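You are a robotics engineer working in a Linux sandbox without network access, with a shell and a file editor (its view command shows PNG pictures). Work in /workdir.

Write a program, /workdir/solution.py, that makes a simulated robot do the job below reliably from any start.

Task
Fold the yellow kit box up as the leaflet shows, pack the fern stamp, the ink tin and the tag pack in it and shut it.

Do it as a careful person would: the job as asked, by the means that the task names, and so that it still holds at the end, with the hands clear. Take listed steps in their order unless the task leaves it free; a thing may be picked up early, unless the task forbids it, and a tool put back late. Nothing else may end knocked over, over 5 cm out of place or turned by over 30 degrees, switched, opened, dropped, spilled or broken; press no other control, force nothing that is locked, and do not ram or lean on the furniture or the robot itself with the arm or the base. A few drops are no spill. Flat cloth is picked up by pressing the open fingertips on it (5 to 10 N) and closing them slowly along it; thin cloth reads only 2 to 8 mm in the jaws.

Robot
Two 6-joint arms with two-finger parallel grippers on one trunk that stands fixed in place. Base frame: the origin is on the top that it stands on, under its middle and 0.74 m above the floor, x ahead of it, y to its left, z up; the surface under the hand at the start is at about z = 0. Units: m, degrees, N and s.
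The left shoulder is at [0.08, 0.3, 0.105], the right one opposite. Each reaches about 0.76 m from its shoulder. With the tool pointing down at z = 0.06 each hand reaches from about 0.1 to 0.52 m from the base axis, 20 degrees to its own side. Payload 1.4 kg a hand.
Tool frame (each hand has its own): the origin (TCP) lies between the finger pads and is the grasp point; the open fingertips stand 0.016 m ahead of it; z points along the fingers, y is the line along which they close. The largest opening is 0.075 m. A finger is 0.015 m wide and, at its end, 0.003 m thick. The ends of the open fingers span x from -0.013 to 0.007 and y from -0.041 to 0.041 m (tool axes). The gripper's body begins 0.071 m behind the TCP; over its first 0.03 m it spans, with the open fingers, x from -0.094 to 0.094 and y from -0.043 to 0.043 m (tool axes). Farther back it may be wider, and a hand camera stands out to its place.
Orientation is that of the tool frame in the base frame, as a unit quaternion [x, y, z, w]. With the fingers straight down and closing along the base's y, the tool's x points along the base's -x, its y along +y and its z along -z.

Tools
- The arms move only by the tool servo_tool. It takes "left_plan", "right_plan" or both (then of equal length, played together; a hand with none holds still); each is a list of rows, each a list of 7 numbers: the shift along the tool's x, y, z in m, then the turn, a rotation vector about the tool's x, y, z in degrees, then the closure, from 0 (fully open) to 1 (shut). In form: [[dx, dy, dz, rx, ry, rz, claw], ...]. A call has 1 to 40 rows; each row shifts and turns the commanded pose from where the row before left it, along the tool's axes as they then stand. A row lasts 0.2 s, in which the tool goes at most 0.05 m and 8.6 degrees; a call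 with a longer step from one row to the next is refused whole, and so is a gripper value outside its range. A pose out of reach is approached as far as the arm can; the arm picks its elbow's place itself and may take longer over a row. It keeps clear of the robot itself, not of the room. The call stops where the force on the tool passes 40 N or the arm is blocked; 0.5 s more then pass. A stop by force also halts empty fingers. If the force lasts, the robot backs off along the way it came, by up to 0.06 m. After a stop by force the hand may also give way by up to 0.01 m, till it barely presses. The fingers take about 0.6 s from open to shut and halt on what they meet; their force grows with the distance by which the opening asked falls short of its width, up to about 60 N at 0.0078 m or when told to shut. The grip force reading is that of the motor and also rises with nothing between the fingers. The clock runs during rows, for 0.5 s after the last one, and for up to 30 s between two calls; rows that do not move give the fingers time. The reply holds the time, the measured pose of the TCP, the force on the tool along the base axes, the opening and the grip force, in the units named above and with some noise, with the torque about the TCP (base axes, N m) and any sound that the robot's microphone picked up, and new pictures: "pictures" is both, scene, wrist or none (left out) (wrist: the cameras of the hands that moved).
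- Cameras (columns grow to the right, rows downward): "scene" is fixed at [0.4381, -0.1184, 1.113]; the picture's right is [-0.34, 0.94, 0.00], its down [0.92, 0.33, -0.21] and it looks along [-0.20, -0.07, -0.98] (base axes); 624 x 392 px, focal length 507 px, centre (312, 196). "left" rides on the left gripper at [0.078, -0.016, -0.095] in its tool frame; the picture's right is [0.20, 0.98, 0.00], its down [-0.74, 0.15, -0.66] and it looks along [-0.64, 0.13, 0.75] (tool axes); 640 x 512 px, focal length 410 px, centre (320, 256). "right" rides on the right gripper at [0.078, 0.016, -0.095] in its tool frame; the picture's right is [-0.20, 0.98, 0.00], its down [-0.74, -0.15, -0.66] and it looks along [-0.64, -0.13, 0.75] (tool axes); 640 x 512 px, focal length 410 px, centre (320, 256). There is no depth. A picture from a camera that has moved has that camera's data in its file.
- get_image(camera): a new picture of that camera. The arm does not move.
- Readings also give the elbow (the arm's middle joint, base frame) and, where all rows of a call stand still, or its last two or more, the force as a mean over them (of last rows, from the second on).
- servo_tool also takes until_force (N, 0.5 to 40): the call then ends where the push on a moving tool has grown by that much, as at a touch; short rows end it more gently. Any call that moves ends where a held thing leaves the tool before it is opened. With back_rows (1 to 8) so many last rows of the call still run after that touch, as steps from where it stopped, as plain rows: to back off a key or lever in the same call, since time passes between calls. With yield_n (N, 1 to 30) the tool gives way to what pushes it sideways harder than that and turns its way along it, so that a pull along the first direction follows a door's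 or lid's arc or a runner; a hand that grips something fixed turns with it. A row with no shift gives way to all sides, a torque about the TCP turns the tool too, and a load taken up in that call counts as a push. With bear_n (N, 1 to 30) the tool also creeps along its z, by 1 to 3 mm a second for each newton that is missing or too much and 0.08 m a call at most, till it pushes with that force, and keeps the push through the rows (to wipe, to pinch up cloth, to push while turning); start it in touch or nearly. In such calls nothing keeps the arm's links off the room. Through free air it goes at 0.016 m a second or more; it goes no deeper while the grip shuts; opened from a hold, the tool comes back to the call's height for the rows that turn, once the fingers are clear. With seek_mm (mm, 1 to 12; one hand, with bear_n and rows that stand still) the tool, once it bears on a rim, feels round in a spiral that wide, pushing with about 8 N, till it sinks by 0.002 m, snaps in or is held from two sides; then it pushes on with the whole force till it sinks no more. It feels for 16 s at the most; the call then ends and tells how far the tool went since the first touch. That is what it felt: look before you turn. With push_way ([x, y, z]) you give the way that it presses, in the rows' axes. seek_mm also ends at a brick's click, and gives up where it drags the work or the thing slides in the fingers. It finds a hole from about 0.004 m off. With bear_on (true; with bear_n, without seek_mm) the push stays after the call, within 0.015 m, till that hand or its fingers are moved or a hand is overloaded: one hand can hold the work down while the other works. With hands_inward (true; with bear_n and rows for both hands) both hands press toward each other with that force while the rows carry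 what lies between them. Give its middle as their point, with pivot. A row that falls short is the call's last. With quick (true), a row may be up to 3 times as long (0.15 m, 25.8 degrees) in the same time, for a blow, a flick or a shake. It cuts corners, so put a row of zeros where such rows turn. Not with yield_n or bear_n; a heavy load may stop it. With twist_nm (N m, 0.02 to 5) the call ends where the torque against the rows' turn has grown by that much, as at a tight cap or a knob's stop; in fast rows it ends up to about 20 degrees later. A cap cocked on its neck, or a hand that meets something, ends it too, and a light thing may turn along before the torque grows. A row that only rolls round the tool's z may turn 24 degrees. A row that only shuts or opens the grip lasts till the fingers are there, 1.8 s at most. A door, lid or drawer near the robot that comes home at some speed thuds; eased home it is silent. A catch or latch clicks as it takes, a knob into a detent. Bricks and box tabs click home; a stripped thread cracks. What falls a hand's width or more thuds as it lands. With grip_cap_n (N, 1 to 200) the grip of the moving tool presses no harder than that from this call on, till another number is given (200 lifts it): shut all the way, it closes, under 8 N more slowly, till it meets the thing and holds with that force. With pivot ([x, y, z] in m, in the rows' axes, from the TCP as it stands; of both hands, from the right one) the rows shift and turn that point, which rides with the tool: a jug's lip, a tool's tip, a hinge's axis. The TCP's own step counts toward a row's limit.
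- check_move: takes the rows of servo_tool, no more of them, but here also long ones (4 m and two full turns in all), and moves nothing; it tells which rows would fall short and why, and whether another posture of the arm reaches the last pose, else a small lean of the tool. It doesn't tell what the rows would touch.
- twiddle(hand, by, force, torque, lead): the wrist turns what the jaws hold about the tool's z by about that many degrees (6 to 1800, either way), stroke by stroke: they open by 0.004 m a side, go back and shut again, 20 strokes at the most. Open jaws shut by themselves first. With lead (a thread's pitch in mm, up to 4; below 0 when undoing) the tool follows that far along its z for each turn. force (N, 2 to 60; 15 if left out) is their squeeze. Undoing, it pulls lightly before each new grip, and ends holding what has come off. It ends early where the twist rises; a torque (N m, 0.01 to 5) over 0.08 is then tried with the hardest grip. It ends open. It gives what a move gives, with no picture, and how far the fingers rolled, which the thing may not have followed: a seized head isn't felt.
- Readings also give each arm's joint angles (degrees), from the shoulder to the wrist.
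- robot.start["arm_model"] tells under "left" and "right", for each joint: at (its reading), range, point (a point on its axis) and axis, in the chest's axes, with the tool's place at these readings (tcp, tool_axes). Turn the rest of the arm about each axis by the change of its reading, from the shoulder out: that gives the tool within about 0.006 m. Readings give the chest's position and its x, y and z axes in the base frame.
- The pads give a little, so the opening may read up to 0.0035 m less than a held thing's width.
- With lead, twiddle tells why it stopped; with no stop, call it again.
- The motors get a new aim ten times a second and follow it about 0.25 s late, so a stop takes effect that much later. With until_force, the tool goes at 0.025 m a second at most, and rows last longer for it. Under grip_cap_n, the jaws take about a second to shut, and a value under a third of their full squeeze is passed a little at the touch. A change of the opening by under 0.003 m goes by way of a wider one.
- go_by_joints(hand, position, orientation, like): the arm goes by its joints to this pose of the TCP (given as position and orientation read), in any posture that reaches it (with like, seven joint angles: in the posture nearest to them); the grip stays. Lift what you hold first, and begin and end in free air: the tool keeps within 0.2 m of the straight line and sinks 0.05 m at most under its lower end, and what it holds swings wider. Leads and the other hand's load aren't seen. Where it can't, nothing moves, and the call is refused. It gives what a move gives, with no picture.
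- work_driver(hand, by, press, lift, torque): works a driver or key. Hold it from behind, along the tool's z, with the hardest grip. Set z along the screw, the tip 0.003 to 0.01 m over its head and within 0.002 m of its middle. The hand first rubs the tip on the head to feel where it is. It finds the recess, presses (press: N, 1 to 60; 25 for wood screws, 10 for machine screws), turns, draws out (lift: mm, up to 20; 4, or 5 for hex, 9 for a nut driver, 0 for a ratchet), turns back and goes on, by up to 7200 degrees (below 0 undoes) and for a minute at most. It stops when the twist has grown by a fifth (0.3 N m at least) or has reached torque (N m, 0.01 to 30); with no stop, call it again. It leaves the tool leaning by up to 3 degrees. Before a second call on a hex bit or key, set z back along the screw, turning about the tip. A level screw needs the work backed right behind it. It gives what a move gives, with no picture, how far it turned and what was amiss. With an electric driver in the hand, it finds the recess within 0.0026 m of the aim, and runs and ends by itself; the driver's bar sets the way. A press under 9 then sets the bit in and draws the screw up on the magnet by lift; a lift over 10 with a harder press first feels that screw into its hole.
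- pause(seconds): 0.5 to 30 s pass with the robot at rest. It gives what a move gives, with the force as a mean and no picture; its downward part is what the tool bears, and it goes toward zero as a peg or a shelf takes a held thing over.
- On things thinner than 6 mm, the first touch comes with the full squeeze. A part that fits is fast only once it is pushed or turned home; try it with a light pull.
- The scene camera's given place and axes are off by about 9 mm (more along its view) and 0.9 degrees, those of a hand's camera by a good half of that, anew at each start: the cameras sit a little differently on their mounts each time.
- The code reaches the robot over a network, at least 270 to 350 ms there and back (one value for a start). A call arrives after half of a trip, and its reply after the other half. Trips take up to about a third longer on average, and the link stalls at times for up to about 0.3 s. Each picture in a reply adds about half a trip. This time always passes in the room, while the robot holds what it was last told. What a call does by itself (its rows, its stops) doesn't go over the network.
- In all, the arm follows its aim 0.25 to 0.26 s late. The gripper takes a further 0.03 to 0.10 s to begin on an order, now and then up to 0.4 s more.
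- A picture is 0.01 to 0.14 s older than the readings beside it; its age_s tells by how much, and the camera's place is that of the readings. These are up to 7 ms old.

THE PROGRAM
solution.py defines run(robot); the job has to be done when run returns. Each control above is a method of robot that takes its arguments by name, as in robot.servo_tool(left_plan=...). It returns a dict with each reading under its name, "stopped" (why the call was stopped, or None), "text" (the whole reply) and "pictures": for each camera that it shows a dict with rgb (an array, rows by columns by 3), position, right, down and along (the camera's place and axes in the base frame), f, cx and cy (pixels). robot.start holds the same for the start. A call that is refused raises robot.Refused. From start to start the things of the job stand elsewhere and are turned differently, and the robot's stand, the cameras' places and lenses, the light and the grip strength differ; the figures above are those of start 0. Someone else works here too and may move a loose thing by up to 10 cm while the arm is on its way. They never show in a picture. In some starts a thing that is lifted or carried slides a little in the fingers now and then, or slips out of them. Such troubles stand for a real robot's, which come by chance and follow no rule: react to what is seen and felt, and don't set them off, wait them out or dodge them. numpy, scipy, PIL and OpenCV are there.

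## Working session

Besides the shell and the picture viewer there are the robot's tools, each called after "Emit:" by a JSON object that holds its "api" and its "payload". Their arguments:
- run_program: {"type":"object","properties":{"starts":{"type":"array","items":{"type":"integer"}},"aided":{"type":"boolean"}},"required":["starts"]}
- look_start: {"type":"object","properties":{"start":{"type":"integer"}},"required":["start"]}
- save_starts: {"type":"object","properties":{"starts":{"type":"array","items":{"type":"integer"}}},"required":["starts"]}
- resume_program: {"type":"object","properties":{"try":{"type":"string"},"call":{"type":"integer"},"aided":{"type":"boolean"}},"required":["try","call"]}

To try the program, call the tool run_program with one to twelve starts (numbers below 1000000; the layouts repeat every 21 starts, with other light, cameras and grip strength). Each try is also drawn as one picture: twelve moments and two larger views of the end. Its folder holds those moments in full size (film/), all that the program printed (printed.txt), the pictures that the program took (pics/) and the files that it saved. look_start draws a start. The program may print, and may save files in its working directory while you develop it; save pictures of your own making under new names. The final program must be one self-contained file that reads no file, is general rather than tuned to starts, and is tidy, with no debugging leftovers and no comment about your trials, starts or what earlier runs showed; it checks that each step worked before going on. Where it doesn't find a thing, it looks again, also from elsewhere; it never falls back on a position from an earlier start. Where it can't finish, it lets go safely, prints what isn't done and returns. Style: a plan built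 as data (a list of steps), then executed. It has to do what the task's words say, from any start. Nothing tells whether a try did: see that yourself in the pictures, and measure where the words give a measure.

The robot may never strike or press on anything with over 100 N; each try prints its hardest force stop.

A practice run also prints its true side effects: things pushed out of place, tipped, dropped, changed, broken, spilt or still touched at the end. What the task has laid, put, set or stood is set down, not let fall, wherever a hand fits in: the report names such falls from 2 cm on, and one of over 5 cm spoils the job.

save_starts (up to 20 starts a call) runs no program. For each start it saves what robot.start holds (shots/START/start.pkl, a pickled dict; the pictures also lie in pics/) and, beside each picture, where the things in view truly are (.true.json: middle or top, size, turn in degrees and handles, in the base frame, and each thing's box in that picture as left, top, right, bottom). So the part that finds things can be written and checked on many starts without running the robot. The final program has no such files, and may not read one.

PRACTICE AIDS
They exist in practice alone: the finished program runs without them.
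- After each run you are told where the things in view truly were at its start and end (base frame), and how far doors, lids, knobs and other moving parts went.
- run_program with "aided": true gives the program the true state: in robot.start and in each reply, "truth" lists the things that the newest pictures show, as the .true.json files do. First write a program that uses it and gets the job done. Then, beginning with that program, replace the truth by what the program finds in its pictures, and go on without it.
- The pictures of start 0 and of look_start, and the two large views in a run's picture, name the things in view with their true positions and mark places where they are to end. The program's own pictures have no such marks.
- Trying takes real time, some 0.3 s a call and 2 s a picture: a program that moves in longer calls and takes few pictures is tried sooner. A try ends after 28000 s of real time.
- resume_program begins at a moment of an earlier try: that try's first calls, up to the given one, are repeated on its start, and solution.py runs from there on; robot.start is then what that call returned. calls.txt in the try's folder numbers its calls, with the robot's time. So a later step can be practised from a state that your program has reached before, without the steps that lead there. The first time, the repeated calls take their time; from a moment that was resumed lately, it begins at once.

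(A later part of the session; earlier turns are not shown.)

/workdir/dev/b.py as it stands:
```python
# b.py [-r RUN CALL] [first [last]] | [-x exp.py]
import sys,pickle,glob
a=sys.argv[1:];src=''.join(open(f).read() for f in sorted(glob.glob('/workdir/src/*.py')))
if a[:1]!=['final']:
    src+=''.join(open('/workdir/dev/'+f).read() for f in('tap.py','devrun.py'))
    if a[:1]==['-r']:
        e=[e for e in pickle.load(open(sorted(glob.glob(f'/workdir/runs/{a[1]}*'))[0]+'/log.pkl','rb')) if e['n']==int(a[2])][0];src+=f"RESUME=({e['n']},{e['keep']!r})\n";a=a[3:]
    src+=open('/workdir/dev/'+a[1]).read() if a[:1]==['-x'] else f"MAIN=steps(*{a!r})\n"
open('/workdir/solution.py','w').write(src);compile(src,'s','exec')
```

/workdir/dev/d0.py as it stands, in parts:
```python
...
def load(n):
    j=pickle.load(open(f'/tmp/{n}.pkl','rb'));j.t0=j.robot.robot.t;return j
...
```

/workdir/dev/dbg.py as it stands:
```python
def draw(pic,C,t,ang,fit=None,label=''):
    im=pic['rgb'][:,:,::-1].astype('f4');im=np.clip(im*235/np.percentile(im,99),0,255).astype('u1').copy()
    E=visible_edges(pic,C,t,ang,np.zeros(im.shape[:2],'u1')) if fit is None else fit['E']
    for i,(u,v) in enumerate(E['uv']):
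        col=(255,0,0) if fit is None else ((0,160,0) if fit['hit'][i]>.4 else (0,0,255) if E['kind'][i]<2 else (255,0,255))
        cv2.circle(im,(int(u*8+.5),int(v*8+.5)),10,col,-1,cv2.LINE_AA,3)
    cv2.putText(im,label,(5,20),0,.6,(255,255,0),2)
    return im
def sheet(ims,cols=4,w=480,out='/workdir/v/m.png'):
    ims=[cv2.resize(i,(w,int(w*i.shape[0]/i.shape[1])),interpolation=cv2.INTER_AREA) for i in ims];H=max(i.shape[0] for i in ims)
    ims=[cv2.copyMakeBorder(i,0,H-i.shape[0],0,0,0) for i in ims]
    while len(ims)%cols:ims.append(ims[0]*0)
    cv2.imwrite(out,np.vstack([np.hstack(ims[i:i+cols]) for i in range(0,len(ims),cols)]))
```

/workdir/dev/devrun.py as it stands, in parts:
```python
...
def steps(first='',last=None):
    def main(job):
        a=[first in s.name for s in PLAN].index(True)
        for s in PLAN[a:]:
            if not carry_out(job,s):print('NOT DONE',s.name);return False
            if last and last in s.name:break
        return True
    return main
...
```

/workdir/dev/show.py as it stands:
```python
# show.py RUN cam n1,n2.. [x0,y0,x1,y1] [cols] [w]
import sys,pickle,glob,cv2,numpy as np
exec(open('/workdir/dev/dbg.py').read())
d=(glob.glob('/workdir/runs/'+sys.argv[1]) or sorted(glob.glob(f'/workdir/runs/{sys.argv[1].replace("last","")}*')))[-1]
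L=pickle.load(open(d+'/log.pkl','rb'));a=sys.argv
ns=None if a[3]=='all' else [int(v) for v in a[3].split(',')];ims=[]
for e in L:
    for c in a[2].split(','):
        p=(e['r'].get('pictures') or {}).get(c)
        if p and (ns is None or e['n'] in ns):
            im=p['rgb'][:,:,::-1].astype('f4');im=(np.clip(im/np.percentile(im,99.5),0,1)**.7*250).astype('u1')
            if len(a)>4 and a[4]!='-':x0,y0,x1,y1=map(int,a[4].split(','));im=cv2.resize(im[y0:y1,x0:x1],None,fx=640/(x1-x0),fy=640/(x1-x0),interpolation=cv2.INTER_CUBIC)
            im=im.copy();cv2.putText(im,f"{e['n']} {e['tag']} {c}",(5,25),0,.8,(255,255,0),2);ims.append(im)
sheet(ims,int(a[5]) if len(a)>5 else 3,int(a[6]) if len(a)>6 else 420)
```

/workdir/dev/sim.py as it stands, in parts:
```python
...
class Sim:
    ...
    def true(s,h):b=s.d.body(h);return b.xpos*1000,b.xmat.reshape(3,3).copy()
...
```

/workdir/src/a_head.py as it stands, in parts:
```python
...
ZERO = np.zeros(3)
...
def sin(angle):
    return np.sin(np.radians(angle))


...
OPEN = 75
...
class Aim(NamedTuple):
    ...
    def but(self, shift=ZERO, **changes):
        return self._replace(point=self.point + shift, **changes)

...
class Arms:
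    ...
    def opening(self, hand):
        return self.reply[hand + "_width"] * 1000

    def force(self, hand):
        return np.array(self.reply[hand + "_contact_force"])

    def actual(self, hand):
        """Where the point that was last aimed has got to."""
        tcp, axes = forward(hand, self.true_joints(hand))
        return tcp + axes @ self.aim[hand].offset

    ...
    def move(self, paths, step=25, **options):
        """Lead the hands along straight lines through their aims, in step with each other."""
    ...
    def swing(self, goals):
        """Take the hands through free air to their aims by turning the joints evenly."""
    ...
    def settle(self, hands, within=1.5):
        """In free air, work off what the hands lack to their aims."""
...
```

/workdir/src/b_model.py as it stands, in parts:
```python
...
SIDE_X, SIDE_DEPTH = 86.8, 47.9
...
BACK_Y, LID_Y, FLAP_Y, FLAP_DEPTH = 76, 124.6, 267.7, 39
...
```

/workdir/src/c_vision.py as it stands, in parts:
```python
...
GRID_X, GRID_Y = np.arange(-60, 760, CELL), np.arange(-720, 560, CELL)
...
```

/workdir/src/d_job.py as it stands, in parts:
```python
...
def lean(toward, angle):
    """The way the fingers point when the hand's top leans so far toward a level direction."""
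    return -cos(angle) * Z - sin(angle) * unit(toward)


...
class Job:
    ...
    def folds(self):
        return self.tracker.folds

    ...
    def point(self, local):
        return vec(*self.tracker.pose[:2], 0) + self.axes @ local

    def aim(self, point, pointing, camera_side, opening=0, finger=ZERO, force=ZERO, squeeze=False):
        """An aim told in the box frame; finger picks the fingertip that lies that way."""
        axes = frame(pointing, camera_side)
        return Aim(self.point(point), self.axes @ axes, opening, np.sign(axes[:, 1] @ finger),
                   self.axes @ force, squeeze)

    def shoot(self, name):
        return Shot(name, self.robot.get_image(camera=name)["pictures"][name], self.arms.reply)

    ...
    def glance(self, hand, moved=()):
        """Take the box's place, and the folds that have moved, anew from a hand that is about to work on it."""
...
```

Emit:
{"api": "run_program", "payload": {"starts": [8,9,5], "aided": true}}

```text
start 8: the program ran to its end; ended at 68 s after 35 calls; force stops 1, the hardest at 40 N; side effects: kit box is still touched; picture: runs/072_start8/film.png
truly, at the start (base frame, m): yellow kit box middle [0.202, -0.104, 0.002], turned -2.0 degrees; fern stamp middle [0.346, -0.433, 0.015], turned 84.0 degrees; yellow kit box inside top [0.202, -0.103, 0.003], turned -2.0 degrees; ink tin middle [0.258, -0.424, 0.015], turned 84.0 degrees; tag pack middle [0.171, -0.414, 0.015], turned 84.0 degrees; orange t-shirt middle [0.272, -0.601, 0.03], its own corners (two of the hem, then the upper outer ends) [[0.243, -0.572, 0.001], [0.243, -0.592, 0.003], [0.291, -0.685, 0.001], [0.211, -0.532, 0.006]], the middle of its top edge [0.384, -0.557, 0.007], 21% lying open; yellow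 t-shirt middle [0.25, 0.234, 0.033], its own corners (two of the hem, then the upper outer ends) [[0.282, 0.212, 0.001], [0.282, 0.232, 0.003], [0.234, 0.324, 0.001], [0.313, 0.173, 0.007]], the middle of its top edge [0.137, 0.201, 0.008], 20% lying open; folded teal t-shirt middle [0.025, -0.625, 0.031], turned 91.0 degrees; baren knob middle [0.155, -0.78, 0.017], turned -90.0 degrees; goods board middle [0.258, -0.424, 0.003], turned 84.0 degrees; yellow kit box lid flap middle [0.209, 0.183, 0.005], turned to -0.0 degrees (shut 90.0, open 0.0); yellow kit box right lid wing middle [0.307, 0.092, 0.004], turned to -0.0 degrees (shut 90.0, open 0.0); baren cover middle [0.125, -0.885, 0.011], turned 90.0 degrees; yellow kit box lid middle [0.207, 0.092, 0.004], turned to 0.6 degrees (shut 90.0, open 0.0); yellow kit box right back ear middle [0.315, -0.007, 0.002], turned to -0.0 degrees (shut 90.0, open 0.0); yellow kit box left lid wing middle [0.107, 0.097, 0.004], turned to -0.0 degrees (shut 90.0, open 0.0)
truly, at the end (base frame, m): yellow kit box middle [0.206, -0.089, 0.002], turned -1.0 degrees; fern stamp middle [0.346, -0.433, 0.015], turned 84.0 degrees; yellow kit box inside top [0.206, -0.087, 0.003], turned -1.0 degrees; ink tin middle [0.258, -0.424, 0.015], turned 84.0 degrees; tag pack middle [0.171, -0.414, 0.015], turned 84.0 degrees; yellow kit box lid flap middle [0.213, 0.198, 0.006], turned to -0.4 degrees (shut 90.0, open 0.0); yellow kit box right lid wing middle [0.311, 0.108, 0.004], turned to -0.0 degrees (shut 90.0, open 0.0); yellow t-shirt middle [0.252, 0.24, 0.032], its own corners (two of the hem, then the upper outer ends) [[0.283, 0.221, 0.002], [0.284, 0.24, 0.003], [0.232, 0.33, 0.001], [0.316, 0.176, 0.009]], the middle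 of its top edge [0.135, 0.2, 0.008], 21% lying open; yellow kit box front wall middle [0.204, -0.189, 0.002], turned to 0.8 degrees (shut 90.0, open 0.0); yellow kit box lid middle [0.211, 0.107, 0.004], turned to 0.7 degrees (shut 90.0, open 0.0); yellow kit box right side middle [0.317, -0.091, 0.002], turned to 0.8 degrees (shut 90.0, open 0.0); yellow kit box wall top middle [0.203, -0.217, 0.002], turned to -0.1 degrees (shut 90.0, open 0.0); yellow kit box right front ear middle [0.314, -0.194, 0.002], turned to 0.5 degrees (shut 90.0, open 0.0); yellow kit box inner wall middle [0.203, -0.244, 0.003], turned to -0.1 degrees (shut 90.0, open 0.0); yellow kit box back wall middle [0.209, 0.012, 0.002], turned to 0.6 degrees (shut 90.0, open 0.0); yellow kit box left side middle [0.096, -0.086, 0.002], turned to 0.4 degrees (shut 90.0, open 0.0)
truly, parts that move: yellow kit box lid flap turns from 90 (shut) to 0 (open) degrees: -0 at the start, -2.3 to 1.4 on the way, -0.4 at the end; yellow kit box right lid wing turns from 90 (shut) to 0 (open) degrees: -0 at the start, -0 to -0 on the way, -0 at the end; yellow kit box lid turns from 90 (shut) to 0 (open) degrees: 0.6 at the start, 0.5 to 0.9 on the way, 0.7 at the end; yellow kit box right back ear turns from 90 (shut) to 0 (open) degrees: -0 at the start, -0 to -0 on the way, 0 at the end; yellow kit box left lid wing turns from 90 (shut) to 0 (open) degrees: -0 at the start, -0 to -0 on the way, -0 at the end; yellow kit box back wall turns from 90 (shut) to 0 (open) degrees: 0.6 at the start, -0 to 0.6 on the way, 0.6 at the end; yellow kit box left side turns from 90 (shut) to 0 (open) degrees: 0 at the start, 0 to 0.4 on the way, 0.4 at the end; yellow kit box left back ear turns from 90 (shut) to 0 (open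) degrees: -0 at the start, -0 to -0 on the way, 0 at the end

start 9: the program ran to its end; ended at 105 s after 63 calls; force stops 1, the hardest at 40 N; side effects: kit box is still touched; tee yellow is still touched; picture: runs/072_start9/film.png
truly, at the start (base frame, m): yellow kit box middle [0.251, -0.153, 0.002], turned 10.0 degrees; fern stamp middle [0.301, -0.481, 0.015], turned 72.0 degrees; yellow kit box inside top [0.251, -0.151, 0.003], turned 10.0 degrees; ink tin middle [0.217, -0.455, 0.015], turned 72.0 degrees; tag pack middle [0.133, -0.428, 0.015], turned 72.0 degrees; folded teal t-shirt middle [0.075, -0.675, 0.031], turned 91.0 degrees; orange t-shirt middle [0.325, -0.644, 0.032], its own corners (two of the hem, then the upper outer ends) [[0.293, -0.622, 0.001], [0.293, -0.642, 0.003], [0.341, -0.734, 0.001], [0.261, -0.582, 0.006]], the middle of its top edge [0.436, -0.61, 0.004], 21% lying open; yellow t-shirt middle [0.3, 0.184, 0.032], its own corners (two of the hem, then the upper outer ends) [[0.332, 0.162, 0.001], [0.332, 0.182, 0.003], [0.284, 0.274, 0.001], [0.365, 0.122, 0.006]], the middle of its top edge [0.188, 0.151, 0.007], 21% lying open; folded teal t-shirt middle [0.065, -0.679, 0.01], turned 89.0 degrees; goods board middle [0.217, -0.455, 0.003], turned 72.0 degrees; baren knob middle [0.205, -0.83, 0.017], turned -90.0 degrees; yellow kit box right lid wing middle [0.315, 0.061, 0.003], turned to 0.0 degrees (shut 90.0, open 0.0); yellow kit box lid flap middle [0.2, 0.13, 0.004], turned to -0.0 degrees (shut 90.0, open 0.0); yellow kit box lid middle [0.216, 0.04, 0.003], turned to 0.6 degrees (shut 90.0, open 0.0); yellow kit box inner wall middle [0.278, -0.306, 0.002], turned to 0.0 degrees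 (shut 90.0, open 0.0); yellow kit box right back ear middle [0.342, -0.035, 0.002], turned to 0.0 degrees (shut 90.0, open 0.0)
truly, at the end (base frame, m): yellow kit box middle [0.248, -0.169, 0.002], turned 16.0 degrees; fern stamp middle [0.301, -0.481, 0.015], turned 72.0 degrees; yellow kit box inside top [0.247, -0.167, 0.003], turned 16.0 degrees; ink tin middle [0.217, -0.455, 0.015], turned 72.0 degrees; tag pack middle [0.133, -0.428, 0.015], turned 72.0 degrees; yellow kit box lid flap middle [0.167, 0.107, 0.012], turned to -1.3 degrees (shut 90.0, open 0.0); yellow kit box right side middle [0.354, -0.138, 0.002], turned to 0.3 degrees (shut 90.0, open 0.0); yellow kit box front wall middle [0.276, -0.266, 0.002], turned to 0.4 degrees (shut 90.0, open 0.0); yellow kit box right front ear middle [0.382, -0.236, 0.002], turned to 0.3 degrees (shut 90.0, open 0.0); yellow kit box wall top middle [0.283, -0.292, 0.002], turned to -0.0 degrees (shut 90.0, open 0.0); yellow kit box lid middle [0.193, 0.02, 0.006], turned to 3.8 degrees (shut 90.0, open 0.0); yellow kit box back wall middle [0.219, -0.072, 0.002], turned to -0.0 degrees (shut 90.0, open 0.0); yellow kit box inner wall middle [0.291, -0.318, 0.002], turned to -0.0 degrees (shut 90.0, open 0.0); yellow kit box right back ear middle [0.326, -0.042, 0.002], turned to 0.3 degrees (shut 90.0, open 0.0); yellow kit box left side middle [0.141, -0.2, 0.002], turned to 0.3 degrees (shut 90.0, open 0.0); yellow kit box left lid wing middle [0.096, -0.006, 0.007], turned to 0.3 degrees (shut 90.0, open 0.0)
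truly, parts that move: yellow kit box right lid wing turns from 90 (shut) to 0 (open) degrees: 0 at the start, 0 to 3.2 on the way, 1.5 at the end; yellow kit box lid flap turns from 90 (shut) to 0 (open) degrees: -0 at the start, -5.3 to 7.2 on the way, -1.3 at the end; yellow kit box lid turns from 90 (shut) to 0 (open) degrees: 0.6 at the start, -0.7 to 31.3 on the way, 3.8 at the end; yellow kit box inner wall turns from 90 (shut) to 0 (open) degrees: 0 at the start, 0 to 0 on the way, -0 at the end; yellow kit box right back ear turns from 90 (shut) to 0 (open) degrees: 0 at the start, 0 to 0.3 on the way, 0.3 at the end; yellow kit box left front ear turns from 90 (shut) to 0 (open) degrees: 0.4 at the start, 0.4 to 0.4 on the way, 0.4 at the end; yellow kit box back wall turns from 90 (shut) to 0 (open) degrees: 0.2 at the start, -0 to 1.9 on the way, -0 at the end; yellow kit box left side turns from 90 (shut) to 0 (open) degrees: 0.1 at the start, 0 to 0.3 on the way, 0.3 at the end

start 5: the program ran to its end; ended at 61 s after 33 calls; force stops 1, the hardest at 40 N; side effects: kit box is still touched; kit box lid is still touched; kit box flap is still touched; picture: runs/072_start5/film.png
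truly, at the start (base frame, m): yellow kit box middle [0.26, 0.002, 0.002], turned -26.0 degrees; fern stamp middle [0.439, -0.33, 0.015], turned 85.0 degrees; yellow kit box inside top [0.261, 0.003, 0.003], turned -26.0 degrees; ink tin middle [0.351, -0.322, 0.015], turned 85.0 degrees; tag pack middle [0.263, -0.314, 0.015], turned 85.0 degrees; yellow kit box lid flap middle [0.388, 0.259, 0.006], turned to -0.0 degrees (shut 90.0, open 0.0); goods board middle [0.351, -0.322, 0.003], turned 85.0 degrees; yellow t-shirt middle [0.3, 0.334, 0.033], its own corners (two of the hem, then the upper outer ends) [[0.333, 0.312, 0.001], [0.332, 0.332, 0.003], [0.284, 0.424, 0.001], [0.362, 0.268, 0.008]], the middle of its top edge [0.189, 0.3, 0.004], 20% lying open; yellow kit box lid middle [0.347, 0.177, 0.004], turned to 0.6 degrees (shut 90.0, open 0.0); yellow kit box left lid wing middle [0.259, 0.225, 0.004], turned to -0.0 degrees (shut 90.0, open 0.0); yellow kit box right lid wing middle [0.439, 0.136, 0.004], turned to -0.0 degrees (shut 90.0, open 0.0); yellow kit box right front ear middle [0.314, -0.139, 0.002], turned to 0.0 degrees (shut 90.0, open 0.0); orange t-shirt middle [0.325, -0.494, 0.032], its own corners (two of the hem, then the upper outer ends) [[0.293, -0.472, 0.001], [0.293, -0.492, 0.003], [0.341, -0.584, 0.001], [0.261, -0.432, 0.006]], the middle of its top edge [0.436, -0.46, 0.004], 21% lying open; yellow kit box back wall middle [0.305, 0.092, 0.002], turned to 0.7 degrees (shut 90.0, open 0.0); yellow kit box left back ear middle [0.206, 0.14, 0.002], turned to -0.0 degrees (shut 90.0, open 0.0); yellow kit box right back ear middle [0.404, 0.042, 0.002], turned to 0.0 degrees (shut 90.0, open 0.0)
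truly, at the end (base frame, m): yellow kit box middle [0.271, -0.008, 0.002], turned -22.0 degrees; fern stamp middle [0.439, -0.33, 0.015], turned 85.0 degrees; yellow kit box inside top [0.271, -0.007, 0.003], turned -22.0 degrees; ink tin middle [0.351, -0.322, 0.015], turned 85.0 degrees; tag pack middle [0.263, -0.314, 0.015], turned 85.0 degrees; yellow kit box lid flap middle [0.376, 0.258, 0.017], turned to -11.7 degrees (shut 90.0, open 0.0); yellow kit box lid middle [0.343, 0.174, 0.01], turned to 7.1 degrees (shut 90.0, open 0.0); yellow kit box front wall middle [0.234, -0.102, 0.002], turned to 0.6 degrees (shut 90.0, open 0.0); yellow kit box right lid wing middle [0.437, 0.14, 0.01], turned to -0.0 degrees (shut 90.0, open 0.0); yellow kit box right side middle [0.374, -0.049, 0.002], turned to 1.4 degrees (shut 90.0, open 0.0); yellow kit box wall top middle [0.224, -0.128, 0.002], turned to 0.2 degrees (shut 90.0, open 0.0); yellow kit box right front ear middle [0.336, -0.144, 0.003], turned to 1.1 degrees (shut 90.0, open 0.0); yellow kit box back wall middle [0.308, 0.085, 0.002], turned to -0.1 degrees (shut 90.0, open 0.0); yellow kit box inner wall middle [0.214, -0.153, 0.003], turned to -0.0 degrees (shut 90.0, open 0.0); yellow kit box left side middle [0.168, 0.032, 0.002], turned to 0.7 degrees (shut 90.0, open 0.0); yellow kit box right back ear middle [0.41, 0.044, 0.002], turned to 0.4 degrees (shut 90.0, open 0.0)
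truly, parts that move: yellow kit box lid flap turns from 90 (shut) to 0 (open) degrees: -0 at the start, -11.9 to 1.4 on the way, -11.7 at the end; yellow kit box lid turns from 90 (shut) to 0 (open) degrees: 0.6 at the start, 0.5 to 7.1 on the way, 7.1 at the end; yellow kit box left lid wing turns from 90 (shut) to 0 (open) degrees: -0 at the start, -0 to -0 on the way, -0 at the end; yellow kit box right lid wing turns from 90 (shut) to 0 (open) degrees: -0 at the start, -0 to -0 on the way, -0 at the end; yellow kit box right front ear turns from 90 (shut) to 0 (open) degrees: 0 at the start, 0 to 1.1 on the way, 1.1 at the end; yellow kit box back wall turns from 90 (shut) to 0 (open) degrees: 0.7 at the start, -0.1 to 0.7 on the way, -0.1 at the end; yellow kit box left back ear turns from 90 (shut) to 0 (open) degrees: -0 at the start, -0 to -0 on the way, 0 at the end; yellow kit box right back ear turns from 90 (shut) to 0 (open) degrees: 0 at the start, 0 to 0.4 on the way, 0.4 at the end
```

```bash
cd /workdir; for s in 8 9 5; do echo "-- $s"; grep -v "^  File\|^    [a-z(A].*(\|\^\^" runs/072_start$s/out.txt | cut -c1-200; done; python3 dev/show.py 072_start9 left all - 4 400
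```

```text
-- 8
== @0 find the flat box
   @3 see1 0.86 -10.8,-17.4,1.2
   @10 see3 0.94 3.5,-0.8,0.7
   @19 see3 0.85 -3.5,-1.3,0.2
touch 225 -97.51987448843683 99.2343809334662
   @24 see1 0.93 -4.3,0.2,0.4
#32 t64  act 48.4,266.3,3.2 lag -4,19,-2 z 1,10 F 0,-5,5 w0.0 g41 box 202,-104,-2 L=0.9 LF=-1.5
    shirt [249. 233.  32.]
#34 t65  act 48.7,267.8,2.1 lag -5,48,-1 z 1,4 F -2,-11,4 w0.0 g41 box 202,-104,-2 L=0.6 LF=-2.3
    shirt [249. 233.  32.]
Traceback (most recent call last):
<run_path>.Failure: stopped in row 4 (right hand): the force on the tool passed its limit at 40 N (the readings are from after the stop); the commanded pose is now the measured one

== @35 end t=67.3
-- 9
== @0 find the flat box
   @3 see1 0.88 13.0,-21.4,0.8
   @10 see3 0.93 8.6,-0.2,0.6
touch 130 -6.622022682246121 99.90759631513376
   @24 see1 0.91 -1.2,-3.4,0.3
#33 t66  act 56.1,261.4,2.0 lag -9,21,-1 z 1,11 F 1,-3,2 w0.0 g45 box 251,-153,10 L=0.6 LF=0.2
    shirt [298. 189.  31.]
#35 t67  act 57.8,280.9,4.2 lag -11,31,-3 z 1,8 F -1,-7,2 w0.0 g44 box 251,-153,10 L=0.6 LF=-1.6
    shirt [297. 196.  29.]
#36 t69  act 60.0,285.1,4.2 lag -13,57,-3 z 2,3 F -2,-12,2 w0.0 g44 box 251,-153,10 L=0.5 LF=-3.7
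    shirt [296. 199.  28.]
#38 t71  act 63.1,298.8,8.4 lag -24,67,-7 z 3,-1 F -1,-12,5 w0.0 g44 box 252,-151,9 L=-0.0 LF=-5.3
    shirt [298. 205.  27.]
#41 t75  act 43.6,233.5,93.6 lag -2,3,-4 z 0,14 F -0,0,-0 w0.0 g44 box 252,-151,9 L=0.2 LF=-0.5
    shirt [298. 205.  27.]
#47 t84  act -5.3,259.5,3.2 lag -4,20,-2 z 1,10 F 0,-3,7 w0.0 g45 box 252,-151,9 L=0.7 LF=1.2
    shirt [299. 201.  28.]
#49 t86  act 1.4,291.6,2.5 lag -6,17,-1 z 1,11 F -0,-1,3 w0.0 g44 box 252,-150,10 L=-0.7 LF=-4.6
    shirt [297. 202.  28.]
#50 t88  act 1.6,328.1,-1.0 lag -6,11,2 z 1,13 F 0,-2,2 w0.0 g44 box 252,-150,10 L=0.1 LF=-1.1
    shirt [296. 208.  27.]
#52 t90  act 3.2,351.6,-1.3 lag -8,12,2 z 2,12 F -0,-3,2 w0.0 g44 box 252,-150,10 L=0.1 LF=-1.1
    shirt [296. 215.  27.]
#55 t94  act -7.6,279.1,96.1 lag 5,-37,-6 z -0,22 F -2,11,4 w0.0 g44 box 252,-158,10 L=31.3 LF=7.2
    shirt [296. 215.  27.]
#60 t101  act -14.4,281.4,3.1 lag -1,19,-2 z 2,10 F -0,-2,1 w0.0 g44 box 247,-169,16 L=0.6 LF=0.2
    shirt [296. 215.  27.]
#62 t103  act -10.7,297.2,4.3 lag -1,33,-3 z 1,8 F -2,-5,6 w0.0 g45 box 247,-169,16 L=1.0 LF=1.0
    shirt [296. 215.  27.]
Traceback (most recent call last):
<run_path>.Failure: stopped in row 4 (left hand): the force on the tool passed its limit at 40 N (the readings are from after the stop); the commanded pose is now the measured one

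== @63 end t=105.1
-- 5
== @0 find the flat box
   @3 see1 0.88 -4.3,8.8,-0.2
   @10 see3 0.96 12.6,1.6,-0.2
   @19 see3 0.93 4.9,-3.8,-0.7
touch 167 -98.9276507144751 8.354912132008117
   @24 see1 0.87 4.1,-3.2,-0.7
#32 t60  act 53.7,258.9,4.9 lag -0,25,-4 z 0,9 F 0,-6,8 w0.0 g42 box 260,2,-27 L=0.8 LF=1.4
    shirt [300. 334.  33.]
Traceback (most recent call last):
<run_path>.Failure: stopped in row 4 (right hand): the force on the tool passed its limit at 40 N (the readings are from after the stop); the commanded pose is now the measured one

== @33 end t=61.0
```

View /workdir/v/m.png

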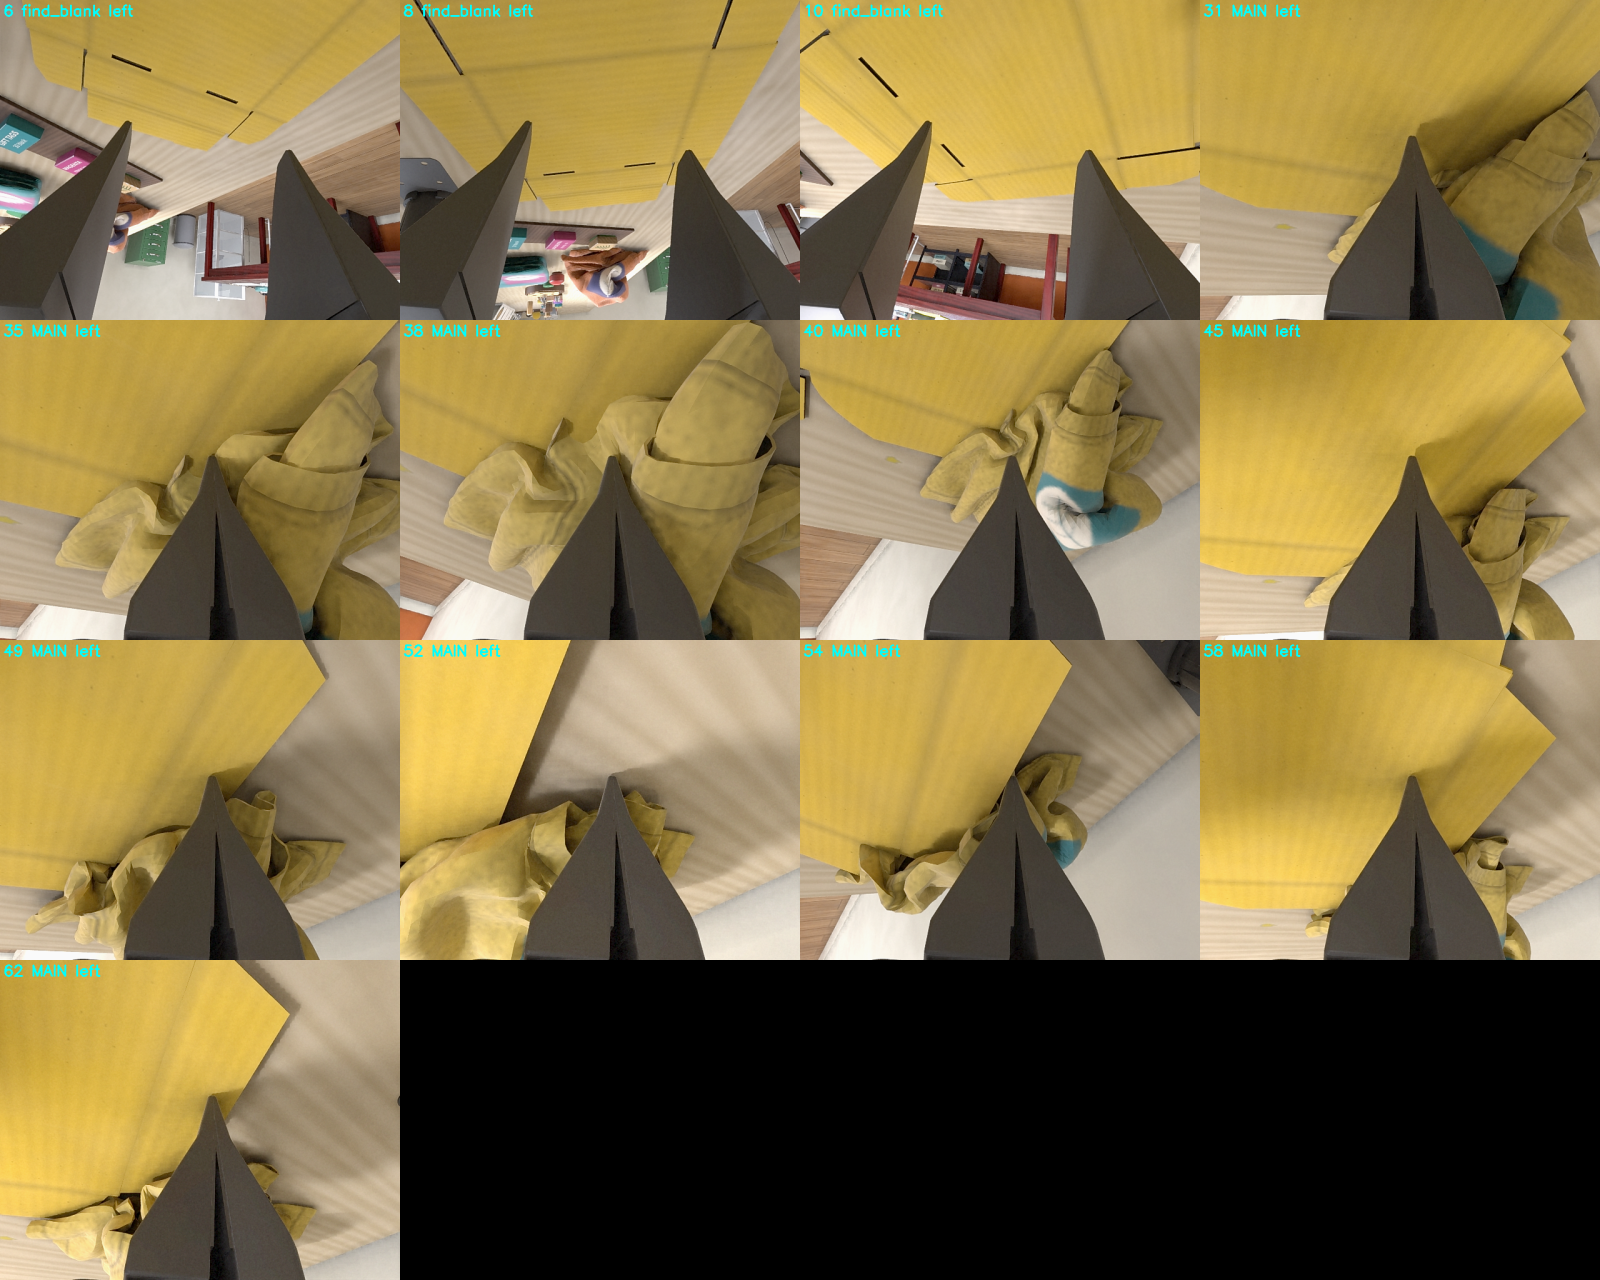

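```bash
cd /workdir; python3 dev/show.py 072_start9 left 35,38,40,49,54,62 0,120,400,480 3 520; cp v/m.png v/m1.png; python3 dev/show.py 072_start8 left 30,34 - 2 620; cp v/m.png v/m2.png; python3 - <<'E'
import os,glob
for s in (8,9,5):
    fs=sorted(glob.glob(f'/workdir/runs/072_start{s}/*'));print([(os.path.basename(f),int(os.path.getmtime(f))%10000) for f in fs])
E
```

```text
[('calls.txt', 0), ('film', 1861), ('film.png', 0), ('fits.pkl', 1792), ('log.pkl', 1792), ('out.txt', 1792), ('pics', 1734), ('printed.txt', 1578), ('solution.py', 1578)]
[('calls.txt', 0), ('film', 2486), ('film.png', 0), ('fits.pkl', 2348), ('log.pkl', 2348), ('out.txt', 2348), ('pics', 2323), ('printed.txt', 1577), ('solution.py', 1577)]
[('calls.txt', 0), ('film', 1900), ('film.png', 0), ('fits.pkl', 1752), ('log.pkl', 1752), ('out.txt', 1752), ('pics', 1643), ('printed.txt', 1578), ('solution.py', 1578)]
```

View /workdir/v/m1.png

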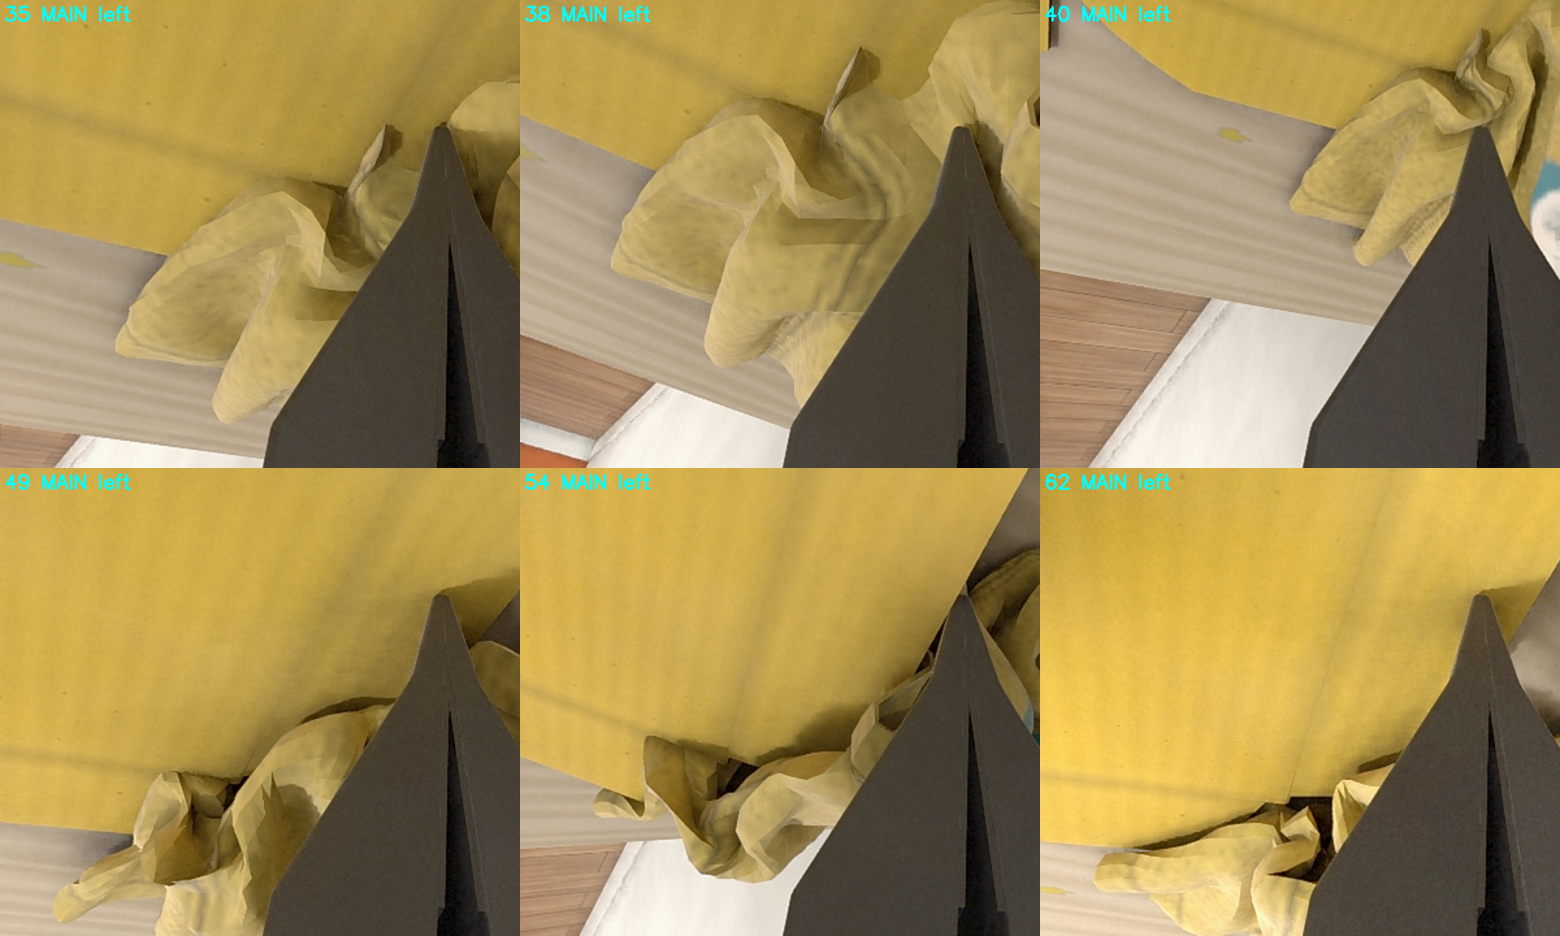

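View /workdir/v/m2.png

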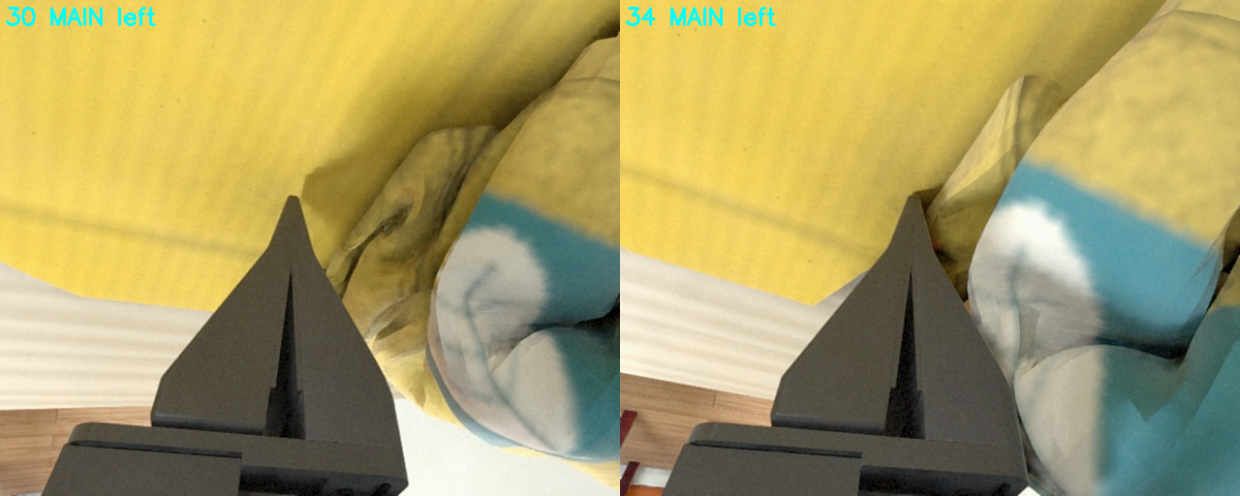

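```bash
cd /workdir; python3 - <<'E'
import json,glob
for s in range(21):
    d={}
    for f in glob.glob(f'/workdir/shots/{s}/**/*.true.json',recursive=True):
        j=json.load(open(f));j=j if isinstance(j,list) else j.get('things',j)
        for t in j:
            if 'now' in t:d[t['name'][15:]]=(t['now'],round(t['centre'][2]*1000,1))
    print(s,d.get('back wall'),d.get('lid'),d.get('lid flap'),end=' | ')
E
cat > dev/e14.py <<'E'
def MAIN(job):
    if not steps('find','right side')(job):return
    A=job.arms;edge=FLAP_Y+FLAP_DEPTH;B=job.axes
    rows, columns = np.nonzero(job.obstacles)
    x, y, _ = ((np.c_[GRID_X[rows], GRID_Y[columns], 0 * rows] - job.point(ZERO)) @ job.axes).T
    t=(np.abs(x)<80)&(y>FLAP_Y)&(y<edge+18);x0=np.median(x[t]);print('touch',t.sum(),x0)
    g=job.aim((x0,edge+20,3),lean(Y,16),Y+.2*X,OPEN)
    flare = 90 - job.folds["right side"];middle = SIDE_X + 30 * sin(flare)
    def astride(height, opening, x=SIDE_X):return job.aim((x, 0, height), lean(-Y,20), -Y, opening)
    A.swing({'left':g.but(150*Z),'right': astride(110, 44, middle)});job.glance('right');A.move({'right': astride(62, 44, middle)}, grip_cap_n=200);A.settle(['right'], 3)
    A.move({'right': [astride(8, 44, middle), astride(8, 20, middle)] + [astride(8, 0)] * 3}, step=14)
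    A.move({'left':[g.but(10*Z),g.but(force=-8*Z),g.but(force=-8*Z,opening=0),g.but(4*Z,opening=0)]},step=22)
    job.robot.quiet=True;r=A.aim['right'];l=A.aim['left'];r0=A.actual('right');l0=A.actual('left');u=B@Y;back=0;peak=0
    f=lambda v:','.join(f'{a:.0f}' for a in v)
    for i in range(1,11):
        A.move({'left':l.but(35*i*u),'right':r.but(-back*u)},step=20)
        back+=(A.actual('right')-r0)@u;T=job.robot.T;ten=A.force('right')@u
        job.shoot('left');job.shoot('scene')
        print(job.robot.n,'L',f((A.actual('left')-l0)@B),'F',f(A.force('left')@B),f"w{A.opening('left'):.0f}",'R',f((A.actual('right')-r0)@B),'F',f(A.force('right')@B),f"w{A.opening('right'):.0f} back {back:.0f}",'box',f(T['box']),'shirt',f(T['t-shirt'][:3]),flush=True)
        peak=max(peak,ten)
        if (peak>5 and ten<peak/2) or ten>28 or (A.actual('left')-l0)@u>170:break
E
python3 dev/b.py -x e14.py
```

```text
0 None None None | 1 None (0.4, 3.0) (0.0, 4.0) | 2 None (0.0, 2.0) (0.0, 2.0) | 3 None (0.0, 2.0) (0.0, 2.0) | 4 None (0.0, 2.0) (0.0, 2.0) | 5 (0.7, 2.0) (0.6, 4.0) (-0.0, 6.0) | 6 None None (0.0, 3.0) | 7 None None None | 8 None (0.6, 4.0) (-0.0, 5.0) | 9 None (0.6, 3.0) (-0.0, 4.0) | 10 None None (0.0, 2.0) | 11 None (0.0, 2.0) (0.0, 2.0) | 12 None (0.4, 2.0) (0.0, 3.0) | 13 None (0.0, 2.0) (0.0, 2.0) | 14 None (0.0, 2.0) (0.0, 2.0) | 15 None None None | 16 None (0.0, 2.0) (0.0, 2.0) | 17 None (0.0, 2.0) (0.0, 2.0) | 18 None None (0.0, 2.0) | 19 None None (0.0, 2.0) | 20 None (0.0, 2.0) (0.0, 2.0) | 
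```

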